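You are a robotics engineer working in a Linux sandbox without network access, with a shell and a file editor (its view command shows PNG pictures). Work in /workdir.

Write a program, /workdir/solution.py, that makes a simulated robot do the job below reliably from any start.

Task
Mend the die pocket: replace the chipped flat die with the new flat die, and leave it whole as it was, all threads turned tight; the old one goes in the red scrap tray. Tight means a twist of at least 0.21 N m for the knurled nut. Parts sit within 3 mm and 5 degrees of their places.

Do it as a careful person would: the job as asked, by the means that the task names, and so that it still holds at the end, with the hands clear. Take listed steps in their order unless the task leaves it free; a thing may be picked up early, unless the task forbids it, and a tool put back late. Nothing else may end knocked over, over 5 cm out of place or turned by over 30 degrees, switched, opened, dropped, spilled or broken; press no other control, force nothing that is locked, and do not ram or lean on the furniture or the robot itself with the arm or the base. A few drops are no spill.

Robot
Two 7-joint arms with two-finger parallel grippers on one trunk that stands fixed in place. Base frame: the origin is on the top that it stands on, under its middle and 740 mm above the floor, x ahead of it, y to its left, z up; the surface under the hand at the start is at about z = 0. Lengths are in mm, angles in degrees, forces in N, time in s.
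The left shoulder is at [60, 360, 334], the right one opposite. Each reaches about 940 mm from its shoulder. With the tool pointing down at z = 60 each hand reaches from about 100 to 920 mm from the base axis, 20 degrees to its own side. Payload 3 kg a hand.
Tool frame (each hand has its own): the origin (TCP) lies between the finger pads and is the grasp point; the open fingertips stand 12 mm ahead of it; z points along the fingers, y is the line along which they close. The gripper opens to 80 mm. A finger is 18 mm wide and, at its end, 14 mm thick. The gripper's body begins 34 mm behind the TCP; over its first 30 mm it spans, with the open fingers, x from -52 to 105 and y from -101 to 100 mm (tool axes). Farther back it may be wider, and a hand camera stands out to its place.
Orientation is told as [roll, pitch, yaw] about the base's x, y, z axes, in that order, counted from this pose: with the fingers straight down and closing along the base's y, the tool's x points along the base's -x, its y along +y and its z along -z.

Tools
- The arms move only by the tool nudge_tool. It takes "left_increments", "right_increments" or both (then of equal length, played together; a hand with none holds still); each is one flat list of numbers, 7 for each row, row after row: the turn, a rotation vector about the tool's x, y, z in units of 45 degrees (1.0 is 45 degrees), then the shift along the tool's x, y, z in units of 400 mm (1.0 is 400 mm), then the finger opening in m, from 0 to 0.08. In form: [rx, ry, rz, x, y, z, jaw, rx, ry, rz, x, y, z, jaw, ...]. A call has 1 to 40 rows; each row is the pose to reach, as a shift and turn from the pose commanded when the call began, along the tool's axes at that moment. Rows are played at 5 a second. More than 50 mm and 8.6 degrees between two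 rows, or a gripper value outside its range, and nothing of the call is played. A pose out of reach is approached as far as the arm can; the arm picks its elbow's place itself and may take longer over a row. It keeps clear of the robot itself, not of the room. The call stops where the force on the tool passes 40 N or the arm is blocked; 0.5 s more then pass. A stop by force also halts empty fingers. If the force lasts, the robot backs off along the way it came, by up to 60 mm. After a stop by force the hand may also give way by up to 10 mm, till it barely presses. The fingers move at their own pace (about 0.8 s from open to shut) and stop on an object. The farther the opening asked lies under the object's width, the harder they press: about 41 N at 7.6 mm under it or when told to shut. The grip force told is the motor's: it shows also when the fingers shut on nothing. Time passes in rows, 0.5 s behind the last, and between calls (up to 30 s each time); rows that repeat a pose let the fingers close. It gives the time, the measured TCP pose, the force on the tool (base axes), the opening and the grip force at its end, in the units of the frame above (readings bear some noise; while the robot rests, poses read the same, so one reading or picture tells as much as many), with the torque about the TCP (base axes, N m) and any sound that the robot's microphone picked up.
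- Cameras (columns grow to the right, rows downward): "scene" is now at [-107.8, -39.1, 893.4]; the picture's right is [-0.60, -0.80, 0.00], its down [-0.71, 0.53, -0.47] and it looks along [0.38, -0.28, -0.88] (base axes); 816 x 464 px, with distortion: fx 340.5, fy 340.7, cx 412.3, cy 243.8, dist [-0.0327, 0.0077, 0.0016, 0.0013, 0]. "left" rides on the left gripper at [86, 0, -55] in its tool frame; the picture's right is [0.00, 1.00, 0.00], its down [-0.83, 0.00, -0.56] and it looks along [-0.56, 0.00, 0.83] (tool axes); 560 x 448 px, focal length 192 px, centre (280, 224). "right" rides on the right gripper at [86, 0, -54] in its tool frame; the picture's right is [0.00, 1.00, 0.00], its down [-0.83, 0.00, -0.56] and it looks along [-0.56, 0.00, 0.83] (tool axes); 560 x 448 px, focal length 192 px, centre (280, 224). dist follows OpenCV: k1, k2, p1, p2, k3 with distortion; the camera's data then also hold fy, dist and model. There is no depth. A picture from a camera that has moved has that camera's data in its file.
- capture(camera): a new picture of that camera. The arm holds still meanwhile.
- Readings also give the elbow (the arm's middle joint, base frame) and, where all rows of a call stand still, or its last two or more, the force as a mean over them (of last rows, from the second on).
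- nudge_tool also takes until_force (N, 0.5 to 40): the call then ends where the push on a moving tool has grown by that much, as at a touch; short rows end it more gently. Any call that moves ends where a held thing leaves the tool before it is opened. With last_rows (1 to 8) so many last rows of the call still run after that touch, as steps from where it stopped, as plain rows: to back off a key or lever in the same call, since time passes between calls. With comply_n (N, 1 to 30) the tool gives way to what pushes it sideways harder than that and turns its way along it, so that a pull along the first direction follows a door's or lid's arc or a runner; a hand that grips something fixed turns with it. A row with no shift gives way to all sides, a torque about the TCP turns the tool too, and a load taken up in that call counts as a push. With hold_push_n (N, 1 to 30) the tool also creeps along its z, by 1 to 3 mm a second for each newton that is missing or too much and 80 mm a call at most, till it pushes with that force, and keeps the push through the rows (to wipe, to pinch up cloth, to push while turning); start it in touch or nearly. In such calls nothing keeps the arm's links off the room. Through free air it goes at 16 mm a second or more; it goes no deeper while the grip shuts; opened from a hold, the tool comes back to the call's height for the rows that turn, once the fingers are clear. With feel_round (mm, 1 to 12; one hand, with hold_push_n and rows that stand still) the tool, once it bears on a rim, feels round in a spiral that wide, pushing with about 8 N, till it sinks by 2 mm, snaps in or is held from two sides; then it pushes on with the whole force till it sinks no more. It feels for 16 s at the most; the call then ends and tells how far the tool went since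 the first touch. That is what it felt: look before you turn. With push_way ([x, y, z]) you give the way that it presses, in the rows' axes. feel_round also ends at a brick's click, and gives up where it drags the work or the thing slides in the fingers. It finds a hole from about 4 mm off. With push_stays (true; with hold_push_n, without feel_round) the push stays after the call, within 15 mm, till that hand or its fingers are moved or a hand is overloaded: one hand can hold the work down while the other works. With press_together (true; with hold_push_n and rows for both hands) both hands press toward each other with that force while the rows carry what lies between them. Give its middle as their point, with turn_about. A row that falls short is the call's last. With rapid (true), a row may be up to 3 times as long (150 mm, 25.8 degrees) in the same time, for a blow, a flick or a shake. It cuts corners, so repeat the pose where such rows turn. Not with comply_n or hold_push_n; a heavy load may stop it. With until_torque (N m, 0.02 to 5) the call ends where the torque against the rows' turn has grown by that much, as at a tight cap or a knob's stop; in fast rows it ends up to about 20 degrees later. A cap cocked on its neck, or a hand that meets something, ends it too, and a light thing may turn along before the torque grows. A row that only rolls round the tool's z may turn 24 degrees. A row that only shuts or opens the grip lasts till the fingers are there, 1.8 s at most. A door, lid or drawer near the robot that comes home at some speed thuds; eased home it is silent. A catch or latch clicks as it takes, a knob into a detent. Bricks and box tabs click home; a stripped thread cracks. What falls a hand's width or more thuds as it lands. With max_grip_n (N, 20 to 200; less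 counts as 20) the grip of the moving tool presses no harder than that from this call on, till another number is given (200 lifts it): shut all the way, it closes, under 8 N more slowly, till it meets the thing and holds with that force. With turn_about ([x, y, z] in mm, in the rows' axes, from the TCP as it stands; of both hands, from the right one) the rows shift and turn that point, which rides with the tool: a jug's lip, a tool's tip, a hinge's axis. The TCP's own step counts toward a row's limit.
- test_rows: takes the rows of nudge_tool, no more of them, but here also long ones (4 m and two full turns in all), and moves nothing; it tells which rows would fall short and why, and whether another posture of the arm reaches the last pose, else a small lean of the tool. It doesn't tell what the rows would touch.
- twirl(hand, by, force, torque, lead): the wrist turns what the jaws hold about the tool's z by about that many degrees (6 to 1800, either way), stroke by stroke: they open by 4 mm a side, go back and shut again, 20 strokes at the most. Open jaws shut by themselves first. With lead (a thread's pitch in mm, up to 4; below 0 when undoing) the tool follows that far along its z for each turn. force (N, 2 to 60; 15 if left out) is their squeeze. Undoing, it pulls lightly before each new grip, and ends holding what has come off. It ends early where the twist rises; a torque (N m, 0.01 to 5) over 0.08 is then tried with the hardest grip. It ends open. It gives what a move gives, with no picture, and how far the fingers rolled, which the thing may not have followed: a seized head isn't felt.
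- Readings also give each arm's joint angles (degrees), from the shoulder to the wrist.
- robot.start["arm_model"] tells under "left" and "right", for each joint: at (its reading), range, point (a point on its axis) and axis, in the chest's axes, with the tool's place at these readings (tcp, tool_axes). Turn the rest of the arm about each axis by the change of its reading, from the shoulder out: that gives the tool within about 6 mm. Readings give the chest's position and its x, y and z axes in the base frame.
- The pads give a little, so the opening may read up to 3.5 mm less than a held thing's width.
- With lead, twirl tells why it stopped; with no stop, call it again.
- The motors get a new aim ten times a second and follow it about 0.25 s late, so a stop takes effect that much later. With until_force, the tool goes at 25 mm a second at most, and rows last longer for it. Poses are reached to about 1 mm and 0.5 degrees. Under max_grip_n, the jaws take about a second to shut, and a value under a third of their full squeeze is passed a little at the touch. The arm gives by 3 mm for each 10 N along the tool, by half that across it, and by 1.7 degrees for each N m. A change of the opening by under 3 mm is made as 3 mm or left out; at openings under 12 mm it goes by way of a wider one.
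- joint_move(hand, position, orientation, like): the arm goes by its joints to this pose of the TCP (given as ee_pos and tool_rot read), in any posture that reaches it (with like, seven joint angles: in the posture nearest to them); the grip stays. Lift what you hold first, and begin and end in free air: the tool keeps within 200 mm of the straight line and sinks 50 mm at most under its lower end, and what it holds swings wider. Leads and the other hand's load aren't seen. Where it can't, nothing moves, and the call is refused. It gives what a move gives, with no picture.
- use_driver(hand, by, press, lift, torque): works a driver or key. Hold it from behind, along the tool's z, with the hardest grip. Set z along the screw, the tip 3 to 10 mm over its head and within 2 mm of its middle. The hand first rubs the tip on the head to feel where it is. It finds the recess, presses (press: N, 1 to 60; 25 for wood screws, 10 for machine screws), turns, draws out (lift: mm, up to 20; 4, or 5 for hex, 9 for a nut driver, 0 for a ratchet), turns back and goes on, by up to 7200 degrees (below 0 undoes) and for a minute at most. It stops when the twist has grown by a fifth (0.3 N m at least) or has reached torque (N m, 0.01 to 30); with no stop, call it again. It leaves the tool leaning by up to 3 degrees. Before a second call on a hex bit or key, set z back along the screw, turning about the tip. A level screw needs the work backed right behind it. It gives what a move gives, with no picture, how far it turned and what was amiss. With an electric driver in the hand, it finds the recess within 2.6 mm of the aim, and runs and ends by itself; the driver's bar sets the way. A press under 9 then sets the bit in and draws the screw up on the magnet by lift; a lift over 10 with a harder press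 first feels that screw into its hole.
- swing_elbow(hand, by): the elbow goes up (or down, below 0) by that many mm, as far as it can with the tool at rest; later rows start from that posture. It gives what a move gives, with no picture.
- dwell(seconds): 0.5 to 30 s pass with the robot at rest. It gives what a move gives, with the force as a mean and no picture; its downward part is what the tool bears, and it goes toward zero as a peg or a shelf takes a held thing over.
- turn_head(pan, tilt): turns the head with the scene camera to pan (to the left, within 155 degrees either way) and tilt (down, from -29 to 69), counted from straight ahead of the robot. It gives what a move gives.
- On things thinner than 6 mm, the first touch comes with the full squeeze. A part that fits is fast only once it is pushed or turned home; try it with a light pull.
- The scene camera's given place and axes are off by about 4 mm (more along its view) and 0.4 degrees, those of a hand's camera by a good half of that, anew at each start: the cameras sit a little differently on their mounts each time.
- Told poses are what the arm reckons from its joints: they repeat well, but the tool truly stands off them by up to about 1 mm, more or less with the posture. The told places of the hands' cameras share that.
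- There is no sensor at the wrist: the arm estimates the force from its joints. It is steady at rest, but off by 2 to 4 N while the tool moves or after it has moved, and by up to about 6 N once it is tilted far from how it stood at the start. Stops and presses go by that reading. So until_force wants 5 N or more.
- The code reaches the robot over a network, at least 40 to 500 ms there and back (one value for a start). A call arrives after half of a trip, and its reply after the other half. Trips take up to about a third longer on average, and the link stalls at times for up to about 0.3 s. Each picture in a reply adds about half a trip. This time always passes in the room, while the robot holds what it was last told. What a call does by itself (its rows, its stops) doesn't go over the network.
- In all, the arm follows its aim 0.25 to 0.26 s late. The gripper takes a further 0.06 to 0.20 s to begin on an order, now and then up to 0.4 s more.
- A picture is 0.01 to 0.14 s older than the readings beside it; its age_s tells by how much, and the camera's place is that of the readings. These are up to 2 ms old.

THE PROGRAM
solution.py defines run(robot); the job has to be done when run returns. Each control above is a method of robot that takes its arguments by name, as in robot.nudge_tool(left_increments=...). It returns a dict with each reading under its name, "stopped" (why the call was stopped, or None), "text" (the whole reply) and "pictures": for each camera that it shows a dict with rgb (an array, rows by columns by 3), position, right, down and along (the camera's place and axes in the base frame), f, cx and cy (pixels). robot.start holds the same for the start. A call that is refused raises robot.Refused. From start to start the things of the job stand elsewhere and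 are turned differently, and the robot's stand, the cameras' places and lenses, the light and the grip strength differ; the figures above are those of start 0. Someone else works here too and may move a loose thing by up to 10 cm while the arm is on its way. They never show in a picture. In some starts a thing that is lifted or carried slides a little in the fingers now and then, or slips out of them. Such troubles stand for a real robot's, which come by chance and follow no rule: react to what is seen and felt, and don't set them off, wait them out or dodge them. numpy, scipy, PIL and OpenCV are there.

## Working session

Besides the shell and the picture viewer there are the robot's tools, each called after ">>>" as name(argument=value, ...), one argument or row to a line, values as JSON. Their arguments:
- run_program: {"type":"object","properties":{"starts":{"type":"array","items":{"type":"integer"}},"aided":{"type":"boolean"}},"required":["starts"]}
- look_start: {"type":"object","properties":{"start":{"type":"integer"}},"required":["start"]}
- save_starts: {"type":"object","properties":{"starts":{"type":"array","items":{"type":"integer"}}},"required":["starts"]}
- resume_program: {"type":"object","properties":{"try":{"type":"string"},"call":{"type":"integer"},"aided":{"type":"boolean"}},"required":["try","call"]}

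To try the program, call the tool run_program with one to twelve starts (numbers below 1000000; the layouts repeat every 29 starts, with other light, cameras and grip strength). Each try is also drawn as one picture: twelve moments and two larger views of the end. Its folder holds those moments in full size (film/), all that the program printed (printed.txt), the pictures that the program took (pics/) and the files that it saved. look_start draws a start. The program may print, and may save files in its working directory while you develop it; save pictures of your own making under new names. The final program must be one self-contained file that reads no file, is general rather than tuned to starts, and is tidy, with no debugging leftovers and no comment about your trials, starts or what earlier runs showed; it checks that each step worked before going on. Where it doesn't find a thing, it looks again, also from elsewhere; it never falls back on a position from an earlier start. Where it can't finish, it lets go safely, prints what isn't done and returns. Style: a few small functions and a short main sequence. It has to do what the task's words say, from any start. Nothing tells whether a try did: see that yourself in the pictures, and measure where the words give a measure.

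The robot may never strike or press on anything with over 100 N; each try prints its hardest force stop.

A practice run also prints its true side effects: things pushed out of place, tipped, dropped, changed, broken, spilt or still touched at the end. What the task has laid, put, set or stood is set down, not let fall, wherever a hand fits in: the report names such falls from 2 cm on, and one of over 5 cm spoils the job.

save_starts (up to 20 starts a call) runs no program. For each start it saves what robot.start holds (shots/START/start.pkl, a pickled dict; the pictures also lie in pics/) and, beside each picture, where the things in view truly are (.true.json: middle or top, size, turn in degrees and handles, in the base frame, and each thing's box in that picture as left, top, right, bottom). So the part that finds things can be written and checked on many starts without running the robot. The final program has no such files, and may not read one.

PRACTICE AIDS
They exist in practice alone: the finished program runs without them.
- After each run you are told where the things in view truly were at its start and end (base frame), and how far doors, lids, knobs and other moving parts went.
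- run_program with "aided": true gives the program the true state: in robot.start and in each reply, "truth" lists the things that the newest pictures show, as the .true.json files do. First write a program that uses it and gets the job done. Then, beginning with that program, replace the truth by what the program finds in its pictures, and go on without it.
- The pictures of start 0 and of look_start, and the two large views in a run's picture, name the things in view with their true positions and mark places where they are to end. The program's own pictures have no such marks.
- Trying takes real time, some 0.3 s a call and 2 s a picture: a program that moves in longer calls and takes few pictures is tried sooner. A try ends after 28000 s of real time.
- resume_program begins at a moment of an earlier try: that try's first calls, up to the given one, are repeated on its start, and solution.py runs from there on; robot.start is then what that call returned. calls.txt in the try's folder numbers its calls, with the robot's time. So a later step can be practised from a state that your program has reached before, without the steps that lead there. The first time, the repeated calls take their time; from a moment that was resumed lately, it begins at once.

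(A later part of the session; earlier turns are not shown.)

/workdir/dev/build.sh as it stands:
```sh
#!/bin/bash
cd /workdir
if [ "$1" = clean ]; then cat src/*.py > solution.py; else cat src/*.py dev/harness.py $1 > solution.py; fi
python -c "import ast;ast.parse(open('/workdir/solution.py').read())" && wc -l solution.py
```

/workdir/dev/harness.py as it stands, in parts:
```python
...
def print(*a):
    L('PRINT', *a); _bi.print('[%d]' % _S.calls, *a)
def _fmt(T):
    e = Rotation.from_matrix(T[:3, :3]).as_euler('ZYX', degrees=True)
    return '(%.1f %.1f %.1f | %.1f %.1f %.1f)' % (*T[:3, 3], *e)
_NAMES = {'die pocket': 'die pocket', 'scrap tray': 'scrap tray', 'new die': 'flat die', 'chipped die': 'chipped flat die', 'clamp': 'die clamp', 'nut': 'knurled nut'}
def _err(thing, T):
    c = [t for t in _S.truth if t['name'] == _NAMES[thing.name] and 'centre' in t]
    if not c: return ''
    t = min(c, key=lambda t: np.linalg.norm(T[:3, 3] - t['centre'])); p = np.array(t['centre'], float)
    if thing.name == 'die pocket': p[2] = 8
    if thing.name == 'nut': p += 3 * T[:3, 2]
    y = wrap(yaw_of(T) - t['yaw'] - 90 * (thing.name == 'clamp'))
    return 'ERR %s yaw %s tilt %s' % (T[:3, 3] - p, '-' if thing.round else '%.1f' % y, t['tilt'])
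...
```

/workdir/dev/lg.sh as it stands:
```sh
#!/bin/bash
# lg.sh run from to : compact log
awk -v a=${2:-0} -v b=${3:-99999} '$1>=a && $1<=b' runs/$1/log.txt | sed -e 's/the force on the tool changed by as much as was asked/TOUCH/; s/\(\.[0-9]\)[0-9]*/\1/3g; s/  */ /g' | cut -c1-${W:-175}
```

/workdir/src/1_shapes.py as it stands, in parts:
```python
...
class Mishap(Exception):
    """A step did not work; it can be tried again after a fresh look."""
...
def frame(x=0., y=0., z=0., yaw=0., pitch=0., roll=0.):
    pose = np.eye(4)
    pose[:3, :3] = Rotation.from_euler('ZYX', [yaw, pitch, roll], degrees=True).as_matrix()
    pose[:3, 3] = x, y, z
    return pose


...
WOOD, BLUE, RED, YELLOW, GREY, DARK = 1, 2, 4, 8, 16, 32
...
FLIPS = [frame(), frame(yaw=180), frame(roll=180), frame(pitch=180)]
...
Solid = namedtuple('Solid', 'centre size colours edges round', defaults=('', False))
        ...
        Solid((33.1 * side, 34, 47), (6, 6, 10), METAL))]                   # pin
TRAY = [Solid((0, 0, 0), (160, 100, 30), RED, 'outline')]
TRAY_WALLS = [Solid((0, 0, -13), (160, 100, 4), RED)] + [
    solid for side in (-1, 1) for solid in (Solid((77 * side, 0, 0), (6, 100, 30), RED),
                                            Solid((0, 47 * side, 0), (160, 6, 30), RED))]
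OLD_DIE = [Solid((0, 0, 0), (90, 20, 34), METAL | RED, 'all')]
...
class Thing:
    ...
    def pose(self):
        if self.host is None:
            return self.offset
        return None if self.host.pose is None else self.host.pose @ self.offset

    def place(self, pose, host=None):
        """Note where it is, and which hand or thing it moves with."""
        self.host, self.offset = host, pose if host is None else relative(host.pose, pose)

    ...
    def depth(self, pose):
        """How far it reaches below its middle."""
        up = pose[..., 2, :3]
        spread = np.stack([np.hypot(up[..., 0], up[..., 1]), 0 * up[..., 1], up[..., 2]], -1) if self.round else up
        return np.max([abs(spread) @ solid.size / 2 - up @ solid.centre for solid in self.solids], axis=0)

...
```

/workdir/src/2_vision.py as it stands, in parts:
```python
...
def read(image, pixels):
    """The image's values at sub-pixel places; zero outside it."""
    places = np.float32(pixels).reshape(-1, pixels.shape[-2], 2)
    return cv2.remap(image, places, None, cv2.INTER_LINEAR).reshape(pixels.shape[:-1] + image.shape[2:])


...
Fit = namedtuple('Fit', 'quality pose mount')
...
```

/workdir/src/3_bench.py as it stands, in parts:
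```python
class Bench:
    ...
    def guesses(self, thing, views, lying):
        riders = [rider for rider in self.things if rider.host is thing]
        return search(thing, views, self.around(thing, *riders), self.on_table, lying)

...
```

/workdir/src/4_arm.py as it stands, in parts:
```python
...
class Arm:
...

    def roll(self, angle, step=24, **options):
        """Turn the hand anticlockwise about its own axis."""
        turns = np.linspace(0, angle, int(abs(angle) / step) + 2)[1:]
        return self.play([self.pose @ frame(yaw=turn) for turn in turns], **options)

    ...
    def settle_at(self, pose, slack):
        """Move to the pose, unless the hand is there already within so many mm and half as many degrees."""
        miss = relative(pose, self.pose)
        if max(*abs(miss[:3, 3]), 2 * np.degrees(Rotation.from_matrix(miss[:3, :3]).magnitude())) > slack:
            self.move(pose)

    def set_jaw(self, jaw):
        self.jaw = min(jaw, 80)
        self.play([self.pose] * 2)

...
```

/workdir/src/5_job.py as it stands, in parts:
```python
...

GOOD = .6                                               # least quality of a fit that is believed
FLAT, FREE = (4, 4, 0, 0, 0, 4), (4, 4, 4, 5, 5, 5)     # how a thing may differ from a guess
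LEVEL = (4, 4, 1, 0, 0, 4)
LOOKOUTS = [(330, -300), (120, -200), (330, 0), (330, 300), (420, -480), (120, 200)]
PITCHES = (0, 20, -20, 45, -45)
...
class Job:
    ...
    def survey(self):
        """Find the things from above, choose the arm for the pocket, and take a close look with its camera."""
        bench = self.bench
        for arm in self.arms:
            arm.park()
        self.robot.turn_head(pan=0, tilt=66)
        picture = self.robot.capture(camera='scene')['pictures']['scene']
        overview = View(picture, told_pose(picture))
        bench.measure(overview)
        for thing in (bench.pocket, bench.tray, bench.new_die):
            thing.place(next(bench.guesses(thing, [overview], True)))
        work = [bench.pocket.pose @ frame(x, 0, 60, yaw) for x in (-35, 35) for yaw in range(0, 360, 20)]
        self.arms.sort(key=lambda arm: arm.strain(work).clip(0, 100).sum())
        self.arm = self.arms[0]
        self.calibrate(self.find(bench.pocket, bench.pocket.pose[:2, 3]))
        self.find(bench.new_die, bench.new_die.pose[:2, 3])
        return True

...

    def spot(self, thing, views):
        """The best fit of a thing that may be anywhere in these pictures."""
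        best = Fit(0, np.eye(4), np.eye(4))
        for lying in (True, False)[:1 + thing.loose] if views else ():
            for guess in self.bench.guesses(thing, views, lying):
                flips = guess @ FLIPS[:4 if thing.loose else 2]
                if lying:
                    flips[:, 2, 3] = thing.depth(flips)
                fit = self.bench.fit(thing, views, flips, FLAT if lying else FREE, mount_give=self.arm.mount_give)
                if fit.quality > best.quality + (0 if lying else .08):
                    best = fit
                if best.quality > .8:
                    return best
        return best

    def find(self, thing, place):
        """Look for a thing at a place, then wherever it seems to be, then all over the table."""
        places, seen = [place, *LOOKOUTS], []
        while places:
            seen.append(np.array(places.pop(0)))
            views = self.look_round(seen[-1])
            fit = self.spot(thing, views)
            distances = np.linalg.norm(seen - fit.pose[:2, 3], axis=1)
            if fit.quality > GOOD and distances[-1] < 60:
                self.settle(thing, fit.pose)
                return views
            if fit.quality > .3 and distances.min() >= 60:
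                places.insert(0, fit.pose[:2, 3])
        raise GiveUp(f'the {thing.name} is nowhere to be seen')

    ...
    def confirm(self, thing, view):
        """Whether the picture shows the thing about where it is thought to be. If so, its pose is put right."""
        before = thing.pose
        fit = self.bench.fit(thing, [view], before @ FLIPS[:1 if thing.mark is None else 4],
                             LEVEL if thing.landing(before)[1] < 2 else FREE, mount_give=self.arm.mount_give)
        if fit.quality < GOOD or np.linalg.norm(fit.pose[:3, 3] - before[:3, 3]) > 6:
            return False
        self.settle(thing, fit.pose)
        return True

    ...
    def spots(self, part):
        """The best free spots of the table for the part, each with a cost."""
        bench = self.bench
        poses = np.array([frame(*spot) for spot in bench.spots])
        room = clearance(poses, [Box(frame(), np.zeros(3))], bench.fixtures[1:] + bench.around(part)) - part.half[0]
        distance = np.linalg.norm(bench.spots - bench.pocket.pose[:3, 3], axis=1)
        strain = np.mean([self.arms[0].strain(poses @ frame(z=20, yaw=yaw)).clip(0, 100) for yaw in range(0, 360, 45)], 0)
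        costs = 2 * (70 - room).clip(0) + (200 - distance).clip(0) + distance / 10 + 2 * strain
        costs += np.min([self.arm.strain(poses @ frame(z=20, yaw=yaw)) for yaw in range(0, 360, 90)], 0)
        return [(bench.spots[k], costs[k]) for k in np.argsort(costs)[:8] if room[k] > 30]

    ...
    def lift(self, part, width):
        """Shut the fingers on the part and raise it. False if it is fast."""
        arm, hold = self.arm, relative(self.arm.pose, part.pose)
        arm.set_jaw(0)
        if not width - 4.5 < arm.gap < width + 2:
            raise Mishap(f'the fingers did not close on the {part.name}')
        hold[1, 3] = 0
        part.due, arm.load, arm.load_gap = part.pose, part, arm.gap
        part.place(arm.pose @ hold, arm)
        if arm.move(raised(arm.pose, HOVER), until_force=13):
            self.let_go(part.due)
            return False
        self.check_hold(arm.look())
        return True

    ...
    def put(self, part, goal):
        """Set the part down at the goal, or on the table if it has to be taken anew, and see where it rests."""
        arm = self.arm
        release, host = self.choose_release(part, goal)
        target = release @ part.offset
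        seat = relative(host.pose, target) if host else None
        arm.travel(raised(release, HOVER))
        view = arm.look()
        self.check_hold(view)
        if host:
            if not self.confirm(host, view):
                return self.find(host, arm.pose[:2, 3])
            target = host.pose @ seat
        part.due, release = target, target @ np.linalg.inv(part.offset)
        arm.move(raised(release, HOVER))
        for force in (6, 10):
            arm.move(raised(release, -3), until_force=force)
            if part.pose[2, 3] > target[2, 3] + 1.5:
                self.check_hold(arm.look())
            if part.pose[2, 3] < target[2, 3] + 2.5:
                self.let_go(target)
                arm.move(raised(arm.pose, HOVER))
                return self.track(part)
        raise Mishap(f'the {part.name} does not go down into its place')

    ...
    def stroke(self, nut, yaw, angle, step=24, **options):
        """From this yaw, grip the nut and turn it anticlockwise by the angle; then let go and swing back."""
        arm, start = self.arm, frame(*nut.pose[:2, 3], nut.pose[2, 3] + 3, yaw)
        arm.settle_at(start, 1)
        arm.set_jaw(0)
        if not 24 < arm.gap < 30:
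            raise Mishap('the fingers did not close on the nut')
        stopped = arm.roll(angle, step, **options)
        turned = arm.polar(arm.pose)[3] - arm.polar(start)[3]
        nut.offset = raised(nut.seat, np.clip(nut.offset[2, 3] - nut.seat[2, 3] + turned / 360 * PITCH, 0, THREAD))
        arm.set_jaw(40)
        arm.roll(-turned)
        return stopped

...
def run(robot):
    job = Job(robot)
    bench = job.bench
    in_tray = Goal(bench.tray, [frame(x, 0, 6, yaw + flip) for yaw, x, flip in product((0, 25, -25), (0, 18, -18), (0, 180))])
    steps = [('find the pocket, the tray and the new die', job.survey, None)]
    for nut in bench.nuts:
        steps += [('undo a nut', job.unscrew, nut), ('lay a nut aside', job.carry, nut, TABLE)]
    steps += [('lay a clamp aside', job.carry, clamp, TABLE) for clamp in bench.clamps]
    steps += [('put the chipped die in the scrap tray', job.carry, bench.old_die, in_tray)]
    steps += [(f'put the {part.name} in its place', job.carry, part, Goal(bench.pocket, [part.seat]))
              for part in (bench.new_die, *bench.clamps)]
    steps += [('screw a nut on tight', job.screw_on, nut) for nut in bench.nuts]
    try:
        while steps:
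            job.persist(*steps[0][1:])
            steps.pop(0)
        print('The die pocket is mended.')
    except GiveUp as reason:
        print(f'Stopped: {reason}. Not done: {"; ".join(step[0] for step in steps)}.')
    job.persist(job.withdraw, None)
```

View /tmp/o.png

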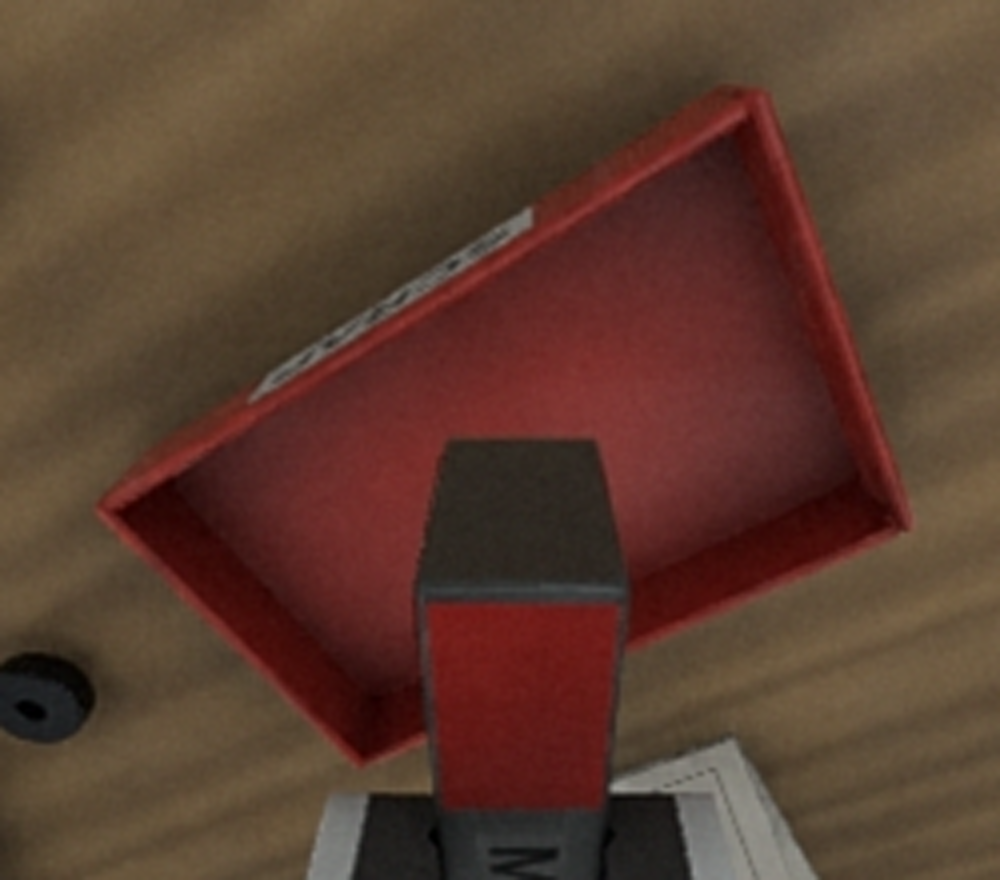

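```bash
cd /workdir; grep -h -A6 '"scrap tray"' shots/*/pics/*scene.true.json 2>/dev/null | head -0; python - <<'E'
import glob,json,collections
c=collections.Counter()
for f in glob.glob('/workdir/shots/*/pics/*scene*.true.json'):
    d=json.load(open(f)); d=d if isinstance(d,list) else d.get('things',d)
    for t in d:
        if 'size' in t and t['name'] not in('leaflet','job card'): c[(t['name'],tuple(t['size']))]+=1
print(c)
def sub(f, a, b):
    s=open(f).read(); assert s.count(a)==1, (f,a,s.count(a))
    open(f,'w').write(s.replace(a,b))
f='src/1_shapes.py'
sub(f,"""TRAY = [Solid((0, 0, 0), (160, 100, 30), RED, 'outline')]
TRAY_WALLS = [Solid((0, 0, -13), (160, 100, 4), RED)] + [
    solid for side in (-1, 1) for solid in (Solid((77 * side, 0, 0), (6, 100, 30), RED),
                                            Solid((0, 47 * side, 0), (160, 6, 30), RED))]""",
"""TRAY = [Solid((0, 0, 0), (161, 100, 26), RED, 'outline')]                   # as its rounded rim makes it look
TRAY_WALLS = [Solid((0, 0, -11), (160, 100, 4), RED)] + [
    solid for side in (-1, 1) for solid in (Solid((77 * side, 0, 2), (6, 100, 30), RED),
                                            Solid((0, 47 * side, 2), (160, 6, 30), RED))]""")
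f='src/5_job.py'
sub(f,"frame(x, 0, 6, yaw + flip)","frame(x, 0, 8, yaw + flip)")
sub(f,"LEVEL = (4, 4, 1, 0, 0, 4)\n","")
sub(f,"LEVEL if thing.landing","FLAT if thing.landing")
sub(f,"""        self.find(bench.new_die, bench.new_die.pose[:2, 3])
""","""        for thing in (bench.new_die, bench.tray):
            self.find(thing, thing.pose[:2, 3])
""")
s=open(f).read()
a=s.index("    def spot("); b=s.index("    def find(")
s=s[:a]+'''    def spot(self, thing, views, place):
        """The best fit of a thing that may be anywhere in these pictures, but is likeliest to lie near a place."""
        best = Fit(0, np.eye(4), np.eye(4))
        for lying in (True, False)[:1 + thing.loose] if views else ():
            for guess in self.bench.guesses(thing, views, lying):
                flips = guess @ FLIPS[:4 if thing.loose else 2]
                if lying:
                    flips[:, 2, 3] = thing.depth(flips)
                fit = self.bench.fit(thing, views, flips, FLAT if lying else FREE, mount_give=self.arm.mount_give)
                doubt = .08 * (not lying) + np.clip(np.linalg.norm(fit.pose[:2, 3] - place) - 60, 0, 300) / 1200
                if fit.quality - doubt > best.quality:
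                    best = fit._replace(quality=fit.quality - doubt)
                if best.quality > .75:
                    return best
        return best

'''+s[b:]
s=s.replace("self.spot(thing, views)","self.spot(thing, views, seen[-1])")
s=s.replace("(70 - room)","(60 - room)")
s=s.replace("target[2, 3] + 2.5:","target[2, 3] + 3.5:")
s=s.replace("""        arm.set_jaw(0)
        if not 24 < arm.gap < 30:
            raise Mishap('the fingers did not close on the nut')
        stopped = arm.roll(angle, step, **options)
""","""        stopped = arm.roll(0, angle, step, **options)
        if not 24 < arm.gap < 30:
            raise Mishap('the fingers did not close on the nut')
""")
s=s.replace("""        arm.set_jaw(40)
        arm.roll(-turned)
""","""        arm.roll(40, -turned)
""")
s=s.replace("arm.settle_at(start, 1)","arm.settle_at(start, 1.5)")
s=s.replace("GOOD = .6 ","GOOD = .55")
open(f,'w').write(s)
f='src/4_arm.py'
sub(f,'''    def roll(self, angle, step=24, **options):
        """Turn the hand anticlockwise about its own axis."""
        turns = np.linspace(0, angle, int(abs(angle) / step) + 2)[1:]
''','''    def roll(self, jaw, angle, step=24, **options):
        """Set the jaws, then turn the hand anticlockwise about its own axis."""
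        self.jaw, turns = jaw, np.linspace(0, angle, int(abs(angle) / (step - .01)) + 2)
''')
f='dev/harness.py'
sub(f,"    e = Rotation.from_matrix(T[:3, :3]).as_euler('ZYX', degrees=True)\n","    e = Rotation.from_matrix(T[:3, :3] @ frame(pitch=1e-3)[:3, :3]).as_euler('ZYX', degrees=True)\n")
sub(f,"    if thing.name == 'nut':","    if thing.name == 'scrap tray': p[2] = 13\n    if thing.name == 'nut':")
E
dev/build.sh
```

```text
Counter({('die clamp', (26.0, 50.0, 12.0)): 80, ('knurled nut', (28.0, 28.0, 16.0)): 80, ('die pocket', (150.0, 92.0, 74.0)): 40, ('flat die', (90.0, 20.0, 34.0)): 40, ('chipped flat die', (90.0, 20.0, 34.0)): 40, ('red scrap tray', (148.0, 88.0)): 40, ('scrap tray', (160.0, 100.0, 30.0)): 37})
1099 solution.py
```

>>> run_program(
  starts=[2,3,6,20],
  aided=true,
)

```text
start 2: the program ran to its end; ended at 540 s after 388 calls; force stops 0; side effects: none; picture: runs/019_start2/film.png
truly, at the start (base frame, mm): die pocket middle [318.0, -126.0, 37.0], turned -40.0 degrees; flat die middle [320.0, -303.0, 17.0], turned 129.0 degrees; die clamp middle [304.0, -92.0, 56.0], turned -40.0 degrees; die clamp middle [355.0, -134.0, 56.0], turned -40.0 degrees; knurled nut middle [303.0, -93.0, 70.0], turned -40.0 degrees; knurled nut middle [354.0, -135.0, 70.0], turned -40.0 degrees; chipped flat die middle [315.0, -131.0, 33.0], turned -40.0 degrees; red scrap tray top [400.0, 130.0, 4.0], turned -90.0 degrees; leaflet middle [631.0, -172.0, 133.0], turned -94.0 degrees; scrap tray middle [400.0, 130.0, 15.0], turned -90.0 degrees; job card middle [660.0, 320.0, 0.0], turned -103.0 degrees
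truly, at the end (base frame, mm): die pocket middle [319.0, -126.0, 37.0], turned -40.0 degrees; flat die middle [320.0, -303.0, 17.0], turned 129.0 degrees; die clamp middle [249.0, 151.0, 6.0], turned -30.0 degrees; die clamp middle [309.0, 300.0, 6.0], turned 0.0 degrees; knurled nut middle [431.0, -299.0, 8.0], turned -78.0 degrees; knurled nut middle [219.0, 60.0, 8.0], turned -8.0 degrees; chipped flat die middle [401.0, 131.0, 21.0], turned -90.0 degrees; red scrap tray top [400.0, 130.0, 4.0], turned -90.0 degrees
[383] Stopped: it failed again and again. Not done: put the new die in its place; put the clamp in its place; put the clamp in its place; screw a nut on tight; screw a nut on tight.
calls 388 views 54 tests 98 clock 540 wall 256 cpu 24

start 3: the program ran to its end; ended at 973 s after 569 calls; force stops 0; side effects: none; picture: runs/019_start3/film.png
truly, at the start (base frame, mm): die pocket middle [356.0, -151.0, 37.0], turned -38.0 degrees; flat die middle [150.0, -94.0, 17.0], turned 87.0 degrees; die clamp middle [340.0, -117.0, 56.0], turned -38.0 degrees; die clamp middle [392.0, -158.0, 56.0], turned -38.0 degrees; knurled nut middle [340.0, -118.0, 70.0], turned -38.0 degrees; knurled nut middle [392.0, -159.0, 70.0], turned -38.0 degrees; chipped flat die middle [352.0, -156.0, 33.0], turned -38.0 degrees; red scrap tray top [350.0, 130.0, 4.0], turned -90.0 degrees; leaflet middle [561.0, -67.0, 133.0], turned -91.0 degrees; scrap tray middle [350.0, 130.0, 15.0], turned -90.0 degrees; job card middle [610.0, 320.0, 0.0], turned -103.0 degrees; leaflet middle [891.0, -120.0, 133.0], turned 90.0 degrees
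truly, at the end (base frame, mm): die pocket middle [355.0, -151.0, 37.0], turned -38.0 degrees; flat die middle [351.0, -156.0, 33.0], turned -37.0 degrees; die clamp middle [339.0, -117.0, 56.0], turned -38.0 degrees; die clamp middle [392.0, -158.0, 56.0], turned -37.0 degrees; knurled nut middle [339.0, -118.0, 70.0], turned -72.0 degrees; knurled nut middle [391.0, -159.0, 70.0], turned -11.0 degrees; chipped flat die middle [351.0, 131.0, 21.0], turned 90.0 degrees; red scrap tray top [350.0, 130.0, 4.0], turned -90.0 degrees
[177] Trying again: the nut slipped out of the fingers.
[310] Trying again: stopped in row 1 (right hand): the arm was blocked (arm near the robot's body); the commanded pose is now the measured one.
[564] The die pocket is mended.
calls 569 views 77 tests 130 clock 973 wall 460 cpu 21

start 6: the program ran to its end; ended at 773 s after 517 calls; force stops 0; side effects: none; picture: runs/019_start6/film.png
truly, at the start (base frame, mm): die pocket middle [317.0, -73.0, 37.0], turned -40.0 degrees; flat die middle [448.0, -219.0, 17.0], turned -180.0 degrees; die clamp middle [303.0, -38.0, 56.0], turned -40.0 degrees; die clamp middle [353.0, -81.0, 56.0], turned -40.0 degrees; knurled nut middle [303.0, -39.0, 70.0], turned -40.0 degrees; knurled nut middle [353.0, -82.0, 70.0], turned -40.0 degrees; chipped flat die middle [313.0, -77.0, 33.0], turned -40.0 degrees; red scrap tray top [400.0, 180.0, 4.0], turned -90.0 degrees; leaflet middle [588.0, 39.0, 133.0], turned -96.0 degrees; scrap tray middle [400.0, 180.0, 15.0], turned -90.0 degrees; job card middle [660.0, 370.0, 0.0], turned -103.0 degrees
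truly, at the end (base frame, mm): die pocket middle [317.0, -73.0, 37.0], turned -40.0 degrees; flat die middle [313.0, -78.0, 33.0], turned -40.0 degrees; die clamp middle [302.0, -39.0, 56.0], turned -41.0 degrees; die clamp middle [353.0, -82.0, 56.0], turned -40.0 degrees; knurled nut middle [302.0, -40.0, 70.0], turned -44.0 degrees; knurled nut middle [352.0, -82.0, 70.0], turned -42.0 degrees; chipped flat die middle [402.0, 181.0, 21.0], turned -90.0 degrees; red scrap tray top [400.0, 180.0, 4.0], turned -90.0 degrees
[348] Trying again: the clamp does not go down into its place.
[359] Trying again: the clamp does not go down into its place.
[511] The die pocket is mended.
calls 517 views 77 tests 86 clock 773 wall 400 cpu 19

start 20: the program ran to its end; ended at 763 s after 479 calls; force stops 0; side effects: none; picture: runs/019_start20/film.png
truly, at the start (base frame, mm): die pocket middle [192.0, -110.0, 37.0], turned -123.0 degrees; flat die middle [369.0, -200.0, 17.0], turned -81.0 degrees; die clamp middle [224.0, -91.0, 56.0], turned -123.0 degrees; die clamp middle [188.0, -147.0, 56.0], turned -123.0 degrees; knurled nut middle [223.0, -91.0, 70.0], turned -123.0 degrees; knurled nut middle [187.0, -146.0, 70.0], turned -123.0 degrees; chipped flat die middle [186.0, -107.0, 33.0], turned -123.0 degrees; red scrap tray top [400.0, 80.0, 4.0], turned -90.0 degrees; leaflet middle [572.0, -240.0, 133.0], turned -80.0 degrees; job card middle [660.0, 270.0, 0.0], turned -103.0 degrees; scrap tray middle [400.0, 80.0, 15.0], turned -90.0 degrees
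truly, at the end (base frame, mm): die pocket middle [191.0, -109.0, 37.0], turned -123.0 degrees; flat die middle [185.0, -106.0, 33.0], turned -123.0 degrees; die clamp middle [223.0, -90.0, 56.0], turned -123.0 degrees; die clamp middle [188.0, -146.0, 56.0], turned -124.0 degrees; knurled nut middle [222.0, -90.0, 70.0], turned -153.0 degrees; knurled nut middle [187.0, -146.0, 70.0], turned -133.0 degrees; chipped flat die middle [401.0, 79.0, 21.0], turned -90.0 degrees; red scrap tray top [400.0, 80.0, 4.0], turned -90.0 degrees
[473] The die pocket is mended.
calls 479 views 70 tests 79 clock 763 wall 400 cpu 24
```

```bash
cd /workdir; dev/lg.sh 019_start2 250 400 | grep -A24 -m1 "CHOOSE_GRIP new" ; echo; dev/lg.sh 019_start6 325 372; echo;  dev/lg.sh 019_start20 432 480 | tail -42 | cut -c1-150
```

```text
 255 380 CHOOSE_GRIP new die die pocket
 257 380 APPROACH new die (325.9 -313.1 30.0 | 128.6 0.0 0.0) 36.0
 259 381 move r 2 [401.2, 128.5, 125.4] [-0.4, 0.7, 89.9] F [-0.3, -0.6, -1.0] Mz -0.0 gap 29.8 0.0 
 260 385 move r 15 [326.8, -313.0, 123.5] [-0.1, -0.2, 128.7] F [0.3, 0.2, -2.4] Mz -0.0 gap 29.8 0.1 
 261 386 move r 2 [326.6, -313.0, 72.6] [0.1, -0.3, 128.7] F [-0.2, -1.3, -0.7] Mz -0.0 gap 29.8 0.0 
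 262 387 move r 2 [326.5, -313.4, 72.6] [0.1, -0.3, 128.6] F [-0.3, -1.1, -0.9] Mz -0.0 gap 35.9 0.0 
 263 387 fit new die views [39] q 0.78 (319.7 -303.4 17.0 | -51.5 0.0 0.0) moved [1.3 0.4 0. ] ERR [-0.3 -0.4 0. ] yaw 179.5 tilt 0 
 263 387 CHOOSE_GRIP new die die pocket
 265 387 APPROACH new die (319.7 -303.4 30.0 | -51.5 0.0 0.0) 36.0
 267 389 move r 2 [326.1, -313.3, 125.4] [0.3, 0.2, 128.7] F [-0.9, -0.4, -1.6] Mz 0.0 gap 35.9 0.0 
 268 395 move r 26 [320.2, -302.8, 124.7] [0.3, 0.1, -51.5] F [-2.3, 0.2, 0.5] Mz -0.0 gap 35.9 0.0 
 269 396 move r 2 [319.4, -303.8, 71.3] [-0.1, -0.1, -51.6] F [-1.0, -1.5, -0.4] Mz 0.0 gap 35.9 0.1 
 270 397 move r 2 [319.2, -303.5, 71.6] [-0.1, -0.2, -51.5] F [-1.3, -1.4, 0.1] Mz 0.0 gap 35.9 0.1 
 271 397 fit new die views [40] q 0.72 (319.1 -302.4 17.0 | 128.6 0.0 0.0) moved [-0.6 1. 0. ] ERR [-0.9 0.6 0. ] yaw -0.4 tilt 0 
 271 397 CHOOSE_GRIP new die die pocket
 273 397 APPROACH new die (319.1 -302.4 30.0 | 128.6 0.0 0.0) 36.0
 275 398 move r 2 [319.1, -303.7, 124.9] [-0.1, -0.1, -51.5] F [-1.5, -0.2, -2.2] Mz -0.0 gap 35.9 0.1 
 276 404 move r 26 [319.7, -302.5, 125.4] [-0.1, 0.0, 128.8] F [0.0, -0.5, -0.8] Mz -0.0 gap 35.9 0.1 
 277 405 move r 2 [319.0, -302.0, 71.6] [-0.1, 0.0, 128.5] F [-0.4, -1.5, -1.4] Mz 0.0 gap 35.9 0.0 
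 278 406 move r 2 [318.7, -301.6, 71.5] [-0.1, 0.0, 128.5] F [-0.8, -1.2, -1.5] Mz 0.0 gap 35.9 0.0 
 279 406 fit new die views [41] q 0.81 (319.9 -302.8 17.0 | -51.4 0.0 0.0) moved [ 0.8 -0.4 0. ] ERR [-0.1 0.2 0. ] yaw 179.6 tilt 0 
 279 406 CHOOSE_GRIP new die die pocket
 281 406 APPROACH new die (319.9 -302.8 30.0 | -51.4 0.0 0.0) 36.0
 283 408 move r 2 [318.7, -302.0, 125.1] [-0.1, 0.0, 128.5] F [-0.7, -1.3, -0.8] Mz -0.0 gap 35.9 0.1 
 284 414 move r 26 [320.1, -303.1, 125.4] [-0.2, 0.0, -51.6] F [-1.5, -0.8, -0.6] Mz 0.0 gap 35.9 0.1 

 325 458 APPROACH clamp (488.5 -299.8 13.7 | -0.2 -0.4 0.1) 41.6
 327 460 move r 1 [302.0, -39.4, 125.4] [-0.2, 0.1, 49.4] F [-1.0, 0.9, 1.4] Mz -0.1 gap 35.7 0.0 
 328 462 move r 9 [489.3, -299.4, 124.3] [0.2, -0.3, -0.1] F [-2.0, 1.9, -0.4] Mz 0.0 gap 35.7 0.0 
 329 463 move r 2 [489.1, -299.5, 55.6] [-0.1, -0.3, 0.1] F [-0.7, -0.5, 2.0] Mz -0.0 gap 35.7 0.1 
 330 465 move r 2 [488.7, -299.4, 55.4] [0.0, -0.3, 0.1] F [-0.9, -0.4, 1.9] Mz -0.0 gap 41.8 0.2 
 331 465 fit clamp views [50] q 1.05 (488.7 -299.8 6.2 | -0.3 -0.4 0.1) moved [ 0.2 -0. 0. ] ERR [-0.3 0.2 0.2] yaw -0.3 tilt 0 
 332 466 move r 1 [488.5, -299.9, 56.5] [0.5, -0.3, -0.4] F [-0.3, -0.5, 1.6] Mz -0.0 gap 41.8 0.1 
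 333 468 move r 2 {'until_force': 8} [489.0, -300.2, 13.1] [0.0, -0.8, -0.3] F [-1.9, 0.3, 0.6] Mz 0.0 gap 41.8 0.0 
 334 468 fit clamp views [51] q 0.85 (489.1 -300.2 6.2 | -0.1 -0.4 0.1) moved [ 0.4 -0.4 0. ] ERR [ 0.1 -0.2 0.2] yaw -0.1 tilt 0 
 334 468 LIFT clamp 25.6
 335 470 move r 2 [489.0, -300.3, 13.3] [-0.1, -0.8, -0.3] F [-1.6, 0.2, 0.7] Mz 0.0 gap 25.8 42.8 
 336 472 move r 2 {'until_force': 13} [488.3, -299.6, 54.8] [0.0, -0.7, -0.3] F [-2.3, 0.1, -0.7] Mz 0.0 gap 25.8 43.2 
 337 472 fit clamp views [52] q 0.92 (488.6 -299.7 47.6 | -0.2 -0.6 0.2) moved [ 0.2 -0.1 -0.3] ERR [ 0.6 0.3 -0.4] yaw -0.2 tilt 0 hold (0.2 -0.1 -7.2 | 0.1 0.1 0.2)
 337 472 PUT clamp die pocket
 340 474 move r 2 [489.1, -299.9, 126.1] [0.0, -0.8, -0.3] F [-0.9, 1.0, -1.1] Mz -0.0 gap 25.8 42.8 
 341 476 move r 8 [352.2, -81.5, 124.7] [0.0, 0.1, 49.7] F [-1.0, -0.3, -0.5] Mz -0.0 gap 25.8 43.1 
 342 477 move r 1 [353.5, -82.1, 105.3] [-0.3, -0.2, 49.7] F [-1.6, 0.2, -0.3] Mz -0.0 gap 25.8 43.4 
 343 477 fit clamp views [53] q 0.69 (352.4 -83.5 96.0 | 49.9 -3.6 -0.1) moved [-1.4 -1.5 -2.2] ERR [-0.6 -1.5 1. ] yaw -0.1 tilt 6 hold (-1.8 -0.0 -9.3 | 0.1 -3.4 0.2)
 343 477 fit die pocket views [53] q 0.79 (316.7 -73.5 8.0 | -40.1 0.0 0.0) moved [ 0.4 -0.3 0. ] ERR [-0.3 -0.5 0. ] yaw -0.1 tilt 0 
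 344 478 move r 1 [353.7, -79.8, 106.9] [-0.4, 3.4, 49.7] F [-1.5, 0.1, -0.6] Mz 0.0 gap 25.8 43.0 
 345 480 move r 2 {'until_force': 6} [353.5, -80.0, 89.5] [-0.4, 3.3, 49.7] F [-0.3, -0.5, 0.2] Mz 0.0 gap 25.8 42.3 stopped in row 2 (right hand): TOUCH; the commanded pose n
 346 480 fit clamp views [54] q 0.83 (352.2 -81.5 80.2 | 49.9 -2.1 -0.2) moved [ 0.2 0.3 -0.1] ERR [-0.8 -0.5 1.2] yaw -0.1 tilt 3 hold (-1.5 0.0 -9.4 | 0.1 -5.4 0.2)
 347 481 move r 1 {'until_force': 10} [353.3, -80.2, 89.1] [-0.4, 3.3, 49.7] F [-0.1, 0.1, 0.1] Mz -0.0 gap 25.8 42.9 stopped in row 1 (right hand): TOUCH; the commanded pose 
 348 481 fit clamp views [55] q 0.83 (352.2 -81.5 79.6 | 49.9 -2.7 -0.2) moved [ 0.2 0.2 -0.3] ERR [-0.8 -0.5 1.6] yaw -0.1 tilt 3 hold (-1.1 0.0 -9.6 | 0.1 -6.0 0.2)
 348 481 PRINT Trying again: the clamp does not go down into its place.
 348 481 BACK_OFF clamp
 349 482 move r 1 [353.8, -79.5, 125.3] [-0.1, 3.4, 49.8] F [-0.1, 1.4, -1.3] Mz -0.1 gap 25.8 42.8 
 349 482 PUT clamp die pocket
 352 484 move r 1 [354.7, -80.1, 124.6] [-0.1, 6.0, 49.7] F [-0.7, 1.4, -1.0] Mz -0.0 gap 25.8 43.2 
 353 484 move r 1 [354.1, -79.8, 107.7] [-0.2, 5.9, 49.8] F [-0.5, 0.9, -0.9] Mz 0.0 gap 25.8 43.5 
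 354 484 fit clamp views [56] q 0.82 (352.9 -81.3 98.0 | 49.9 -0.4 -0.0) moved [ 0.1 0.2 -0.2] ERR [-0.1 -0.3 1. ] yaw -0.1 tilt 0 hold (-0.9 0.0 -9.8 | 0.1 -6.3 0.2)
 354 484 fit die pocket views [56] q 0.87 (316.9 -72.5 8.0 | -40.0 0.0 0.0) moved [0.3 1. 0. ] ERR [-0.1 0.5 0. ] yaw -0.0 tilt 0 
 355 486 move r 1 [355.0, -79.8, 107.7] [-0.5, 6.4, 49.7] F [-0.6, 0.4, -1.2] Mz 0.0 gap 25.8 42.4 
 356 488 move r 2 {'until_force': 6} [354.8, -79.6, 89.1] [-0.5, 6.3, 49.7] F [-1.7, 0.4, -0.9] Mz -0.0 gap 25.8 42.9 stopped in row 2 (right hand): TOUCH; the commanded pose 
 357 488 fit clamp views [57] q 0.83 (353.6 -81.2 79.5 | 49.8 0.1 -0.3) moved [ 0. -0. 0.] ERR [-0.4 -0.2 1.5] yaw -0.2 tilt 1 hold (-0.9 -0.0 -9.8 | 0.1 -6.2 0.2)
 358 489 move r 1 {'until_force': 10} [354.5, -79.9, 88.2] [-0.5, 6.3, 49.7] F [-2.0, 1.2, -2.3] Mz -0.0 gap 25.8 42.6 stopped in row 1 (right hand): TOUCH; the commanded pose
 359 489 fit clamp views [58] q 0.80 (353.5 -81.2 78.2 | 49.9 -0.2 -0.3) moved [ 0.2 0.3 -0.4] ERR [-0.5 -0.2 1.2] yaw -0.1 tilt 1 hold (-0.5 0.0 -10.1 | 0.1 -6.5 0.2)
 359 489 PRINT Trying again: the clamp does not go down into its place.
 359 489 BACK_OFF clamp
 360 490 move r 1 [355.2, -79.3, 125.4] [0.0, 6.4, 49.8] F [-1.2, 0.5, -1.4] Mz -0.0 gap 25.8 42.8 
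 360 490 PUT clamp die pocket
 363 491 move r 1 [354.0, -79.5, 107.9] [0.0, 6.3, 49.8] F [-0.9, 0.5, 0.3] Mz -0.1 gap 25.8 42.7 
 364 491 fit clamp views [59] q 0.81 (353.1 -80.6 97.7 | 49.9 -0.4 0.2) moved [ 0.1 0.1 -0.2] ERR [0.1 0.4 0.7] yaw -0.1 tilt 0 hold (-0.3 0.0 -10.3 | 0.1 -6.7 0.2)
 364 491 fit die pocket views [59] q 0.83 (316.9 -72.9 8.0 | -40.0 0.0 -0.0) moved [-0. -0.4 0. ] ERR [-0.1 0.1 0. ] yaw -0.0 tilt 0 
 365 492 move r 1 [353.7, -80.8, 108.5] [-0.3, 6.7, 49.7] F [-0.7, 1.3, -0.9] Mz -0.1 gap 25.8 43.4 
 366 494 move r 2 {'until_force': 6} [354.5, -80.1, 88.3] [-0.3, 6.7, 49.7] F [-1.0, 1.5, -0.7] Mz -0.0 gap 25.8 43.2 stopped in row 2 (right hand): TOUCH; the commanded pose 
 367 494 fit clamp views [60] q 0.80 (353.4 -81.5 78.4 | 49.9 0.2 -0.1) moved [-0.2 -0.2 0.3] ERR [-0.6 -0.5 0.4] yaw -0.1 tilt 1 hold (-0.6 -0.0 -10.0 | 0.1 -6.5 0.2)
 368 496 move r 1 {'until_force': 10} [354.1, -80.1, 66.8] [-0.3, 6.8, 50.2] F [-1.1, 0.4, 2.7] Mz -0.1 gap 25.8 43.3 stopped in row 1 (right hand): TOUCH; the commanded pose 
 369 498 move r 2 [354.1, -80.1, 66.8] [-0.3, 6.8, 50.2] F [-1.0, 0.7, 2.4] Mz -0.1 gap 35.7 0.0 
 370 499 move r 2 [354.1, -79.4, 108.6] [-0.3, 6.7, 50.2] F [-1.4, -1.3, 0.8] Mz -0.0 gap 35.7 0.1 
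 371 499 fit clamp views [61] q 0.94 (353.5 -81.2 56.0 | 50.5 -0.0 180.0) moved [ 0.2 -0.1 0. ] ERR [ 0.5 -0.2 0. ] yaw 0.5 tilt 0 
 371 499 SCREW_ON nut
 371 499 CHOOSE_GRIP nut die pocket

 440 672 move l 9 [187.4, -146.8, 82.4] [0.4, 0.3, -72.1] F [-0.7, 0.0, 1.1] Mz -0.0 gap 39.7 0.1 
 441 676 move l 9 [187.3, -146.3, 81.8] [-0.3, 0.1, 120.0] F [0.3, -0.8, -1.8] Mz 0.0 gap 27.3 43.1 
 442 680 move l 9 [187.5, -146.6, 82.7] [0.2, 0.4, -72.0] F [0.6, -0.9, 0.6] Mz 0.0 gap 40.1 0.2 
 443 682 move l 9 [187.1, -145.3, 82.1] [-0.4, -0.1, 119.6] F [-1.0, 3.4, 1.0] Mz 0.0 gap 26.7 43.1 
 444 685 move l 9 [187.7, -146.0, 82.5] [0.4, 0.1, -71.0] F [0.9, 1.3, 0.6] Mz 0.0 gap 39.7 0.1 
 445 686 move l 1 [187.2, -146.2, 80.4] [-0.1, 0.3, -72.5] F [0.7, 1.4, 1.7] Mz 0.0 gap 39.7 0.1 
 446 689 move l 9 [187.2, -145.6, 79.9] [-0.1, -0.2, 119.0] F [0.5, 4.8, 0.2] Mz -0.0 gap 27.1 43.1 
 447 692 move l 9 [187.4, -146.5, 80.4] [-0.2, 0.0, -71.3] F [-0.2, 2.1, 1.2] Mz -0.2 gap 40.1 0.0 
 448 695 move l 9 [186.9, -145.0, 79.9] [-0.1, -0.2, 120.0] F [-1.8, 4.7, 0.3] Mz -0.0 gap 27.1 43.0 
 449 698 move l 9 [187.2, -146.4, 81.0] [-0.2, 0.0, -71.1] F [-0.8, -0.6, 0.5] Mz -0.0 gap 39.9 0.1 
 450 699 move l 1 [186.8, -145.4, 79.1] [-0.1, 0.1, -72.5] F [0.5, -0.6, 0.2] Mz -0.0 gap 39.9 0.1 
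 451 702 move l 9 [187.0, -145.5, 78.7] [-0.1, 0.0, 119.5] F [-0.6, 3.5, -1.7] Mz 0.0 gap 26.7 43.3 
 452 706 move l 9 [186.9, -145.7, 79.2] [-0.1, 0.1, -72.3] F [0.6, 0.4, 1.2] Mz 0.0 gap 39.7 0.0 
 453 709 move l 9 [187.1, -145.8, 78.7] [-0.1, 0.2, 119.9] F [-0.3, -1.0, -2.8] Mz -0.1 gap 27.3 42.6 
 454 712 move l 9 [187.7, -145.4, 79.3] [0.1, 0.1, -72.0] F [-0.5, 0.0, 0.7] Mz -0.1 gap 40.1 0.0 
 455 715 move l 9 [187.1, -145.2, 79.0] [-0.2, 0.1, 119.5] F [-2.0, 4.6, 0.5] Mz 0.1 gap 26.7 43.4 
 456 718 move l 9 [187.3, -146.1, 79.8] [-0.1, 0.2, -71.4] F [1.6, -0.2, 1.9] Mz -0.0 gap 39.7 0.0 
 457 719 move l 1 [187.2, -146.1, 77.6] [0.4, 0.1, -72.1] F [1.0, 1.4, 1.0] Mz -0.1 gap 39.7 0.0 
 458 722 move l 9 [187.0, -145.4, 77.2] [-0.1, 0.3, 119.6] F [-4.0, 4.8, 0.1] Mz 0.0 gap 27.1 42.8 
 459 725 move l 9 [188.0, -146.0, 77.6] [0.1, 0.0, -71.2] F [1.7, -0.3, 0.4] Mz 0.0 gap 40.1 0.1 
 460 726 move l 1 [186.7, -146.0, 76.3] [0.1, 0.0, -72.7] F [-0.2, 0.6, 0.8] Mz 0.1 gap 40.1 0.1 
 461 728 move l 9 [187.0, -145.1, 75.8] [-0.1, 0.1, 118.8] F [-1.2, 4.5, 0.9] Mz -0.0 gap 27.1 43.5 
 462 731 move l 9 [187.8, -145.7, 77.1] [0.0, 0.0, -70.9] F [0.2, 1.6, 1.4] Mz -0.0 gap 39.9 0.1 
 463 732 move l 1 [186.6, -146.0, 76.7] [0.0, 0.0, -72.4] F [1.1, 1.6, 0.4] Mz -0.1 gap 39.9 0.0 
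 464 735 move l 9 [186.2, -144.4, 76.5] [-0.2, -0.1, 119.9] F [-1.8, 7.7, 1.6] Mz 0.6 gap 26.7 43.6 
 465 738 move l 9 [187.3, -147.0, 76.9] [0.0, -0.1, -72.1] F [0.1, 0.5, 1.6] Mz -0.0 gap 39.7 0.1 
 466 740 move l 17 {'until_torque': 0.294} [187.1, -147.0, 76.8] [0.0, -0.2, -86.7] F [0.9, -0.4, 1.7] Mz -0.1 gap 26.7 43.0 stopped in row 4 (left ha
 467 742 move l 2 [187.7, -146.8, 76.5] [-0.1, -0.1, -71.4] F [0.0, 0.8, -0.2] Mz -0.0 gap 39.7 0.0 
 468 744 move l 17 {'until_torque': 0.294} [187.2, -147.3, 76.5] [0.0, -0.2, -87.6] F [0.0, -1.4, 0.9] Mz -0.3 gap 26.7 42.8 stopped in row 5 (left ha
 469 746 move l 2 [187.2, -146.9, 76.7] [-0.1, -0.2, -71.1] F [1.3, -0.1, -0.4] Mz -0.1 gap 39.7 0.0 
 470 746 move l 1 [187.4, -145.7, 75.0] [-0.1, -0.2, -72.2] F [0.4, 0.8, 0.9] Mz -0.1 gap 39.7 0.0 
 471 748 move l 17 {'until_torque': 0.294} [187.3, -145.8, 75.1] [0.0, -0.1, -75.0] F [0.3, 0.5, 2.2] Mz -0.2 gap 27.3 42.3 stopped in row 3 (left han
 472 749 move l 2 [186.9, -145.9, 75.1] [0.0, -0.2, -71.8] F [0.3, 0.1, 0.4] Mz -0.0 gap 40.1 0.2 
 473 749 fit nut views [70] q 0.93 (187.1 -145.6 73.0 | -122.3 0.0 0.0) moved [-0.5 0.5 0. ] ERR [ 0.1 0.4 -0. ] yaw - tilt 0 
 473 749 PRINT The die pocket is mended.
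 473 749 WITHDRAW
 473 749 BACK_OFF None
 474 751 move l 2 [187.0, -145.9, 75.1] [0.0, -0.2, -71.8] F [0.5, 0.0, 0.3] Mz -0.0 gap 48.3 0.0 
 475 752 move l 2 [187.4, -145.5, 117.5] [0.0, -0.2, -71.7] F [0.9, 1.3, -0.1] Mz 0.0 gap 48.3 0.1 
 477 754 move l 8 [187.1, -146.2, 399.8] [0.0, -0.3, -71.8] F [-1.3, 0.0, -0.3] Mz -0.0 gap 48.3 0.0 
 478 760 move l 25 [471.7, 632.4, 401.6] [-0.1, 0.0, 34.9] F [0.6, 0.4, 1.5] Mz -0.0 gap 48.3 0.0 
 479 763 move l 13 [59.8, 839.9, 401.3] [-0.1, -0.2, 89.9] F [0.5, 0.1, 0.1] Mz -0.0 gap 48.3 0.1 
```

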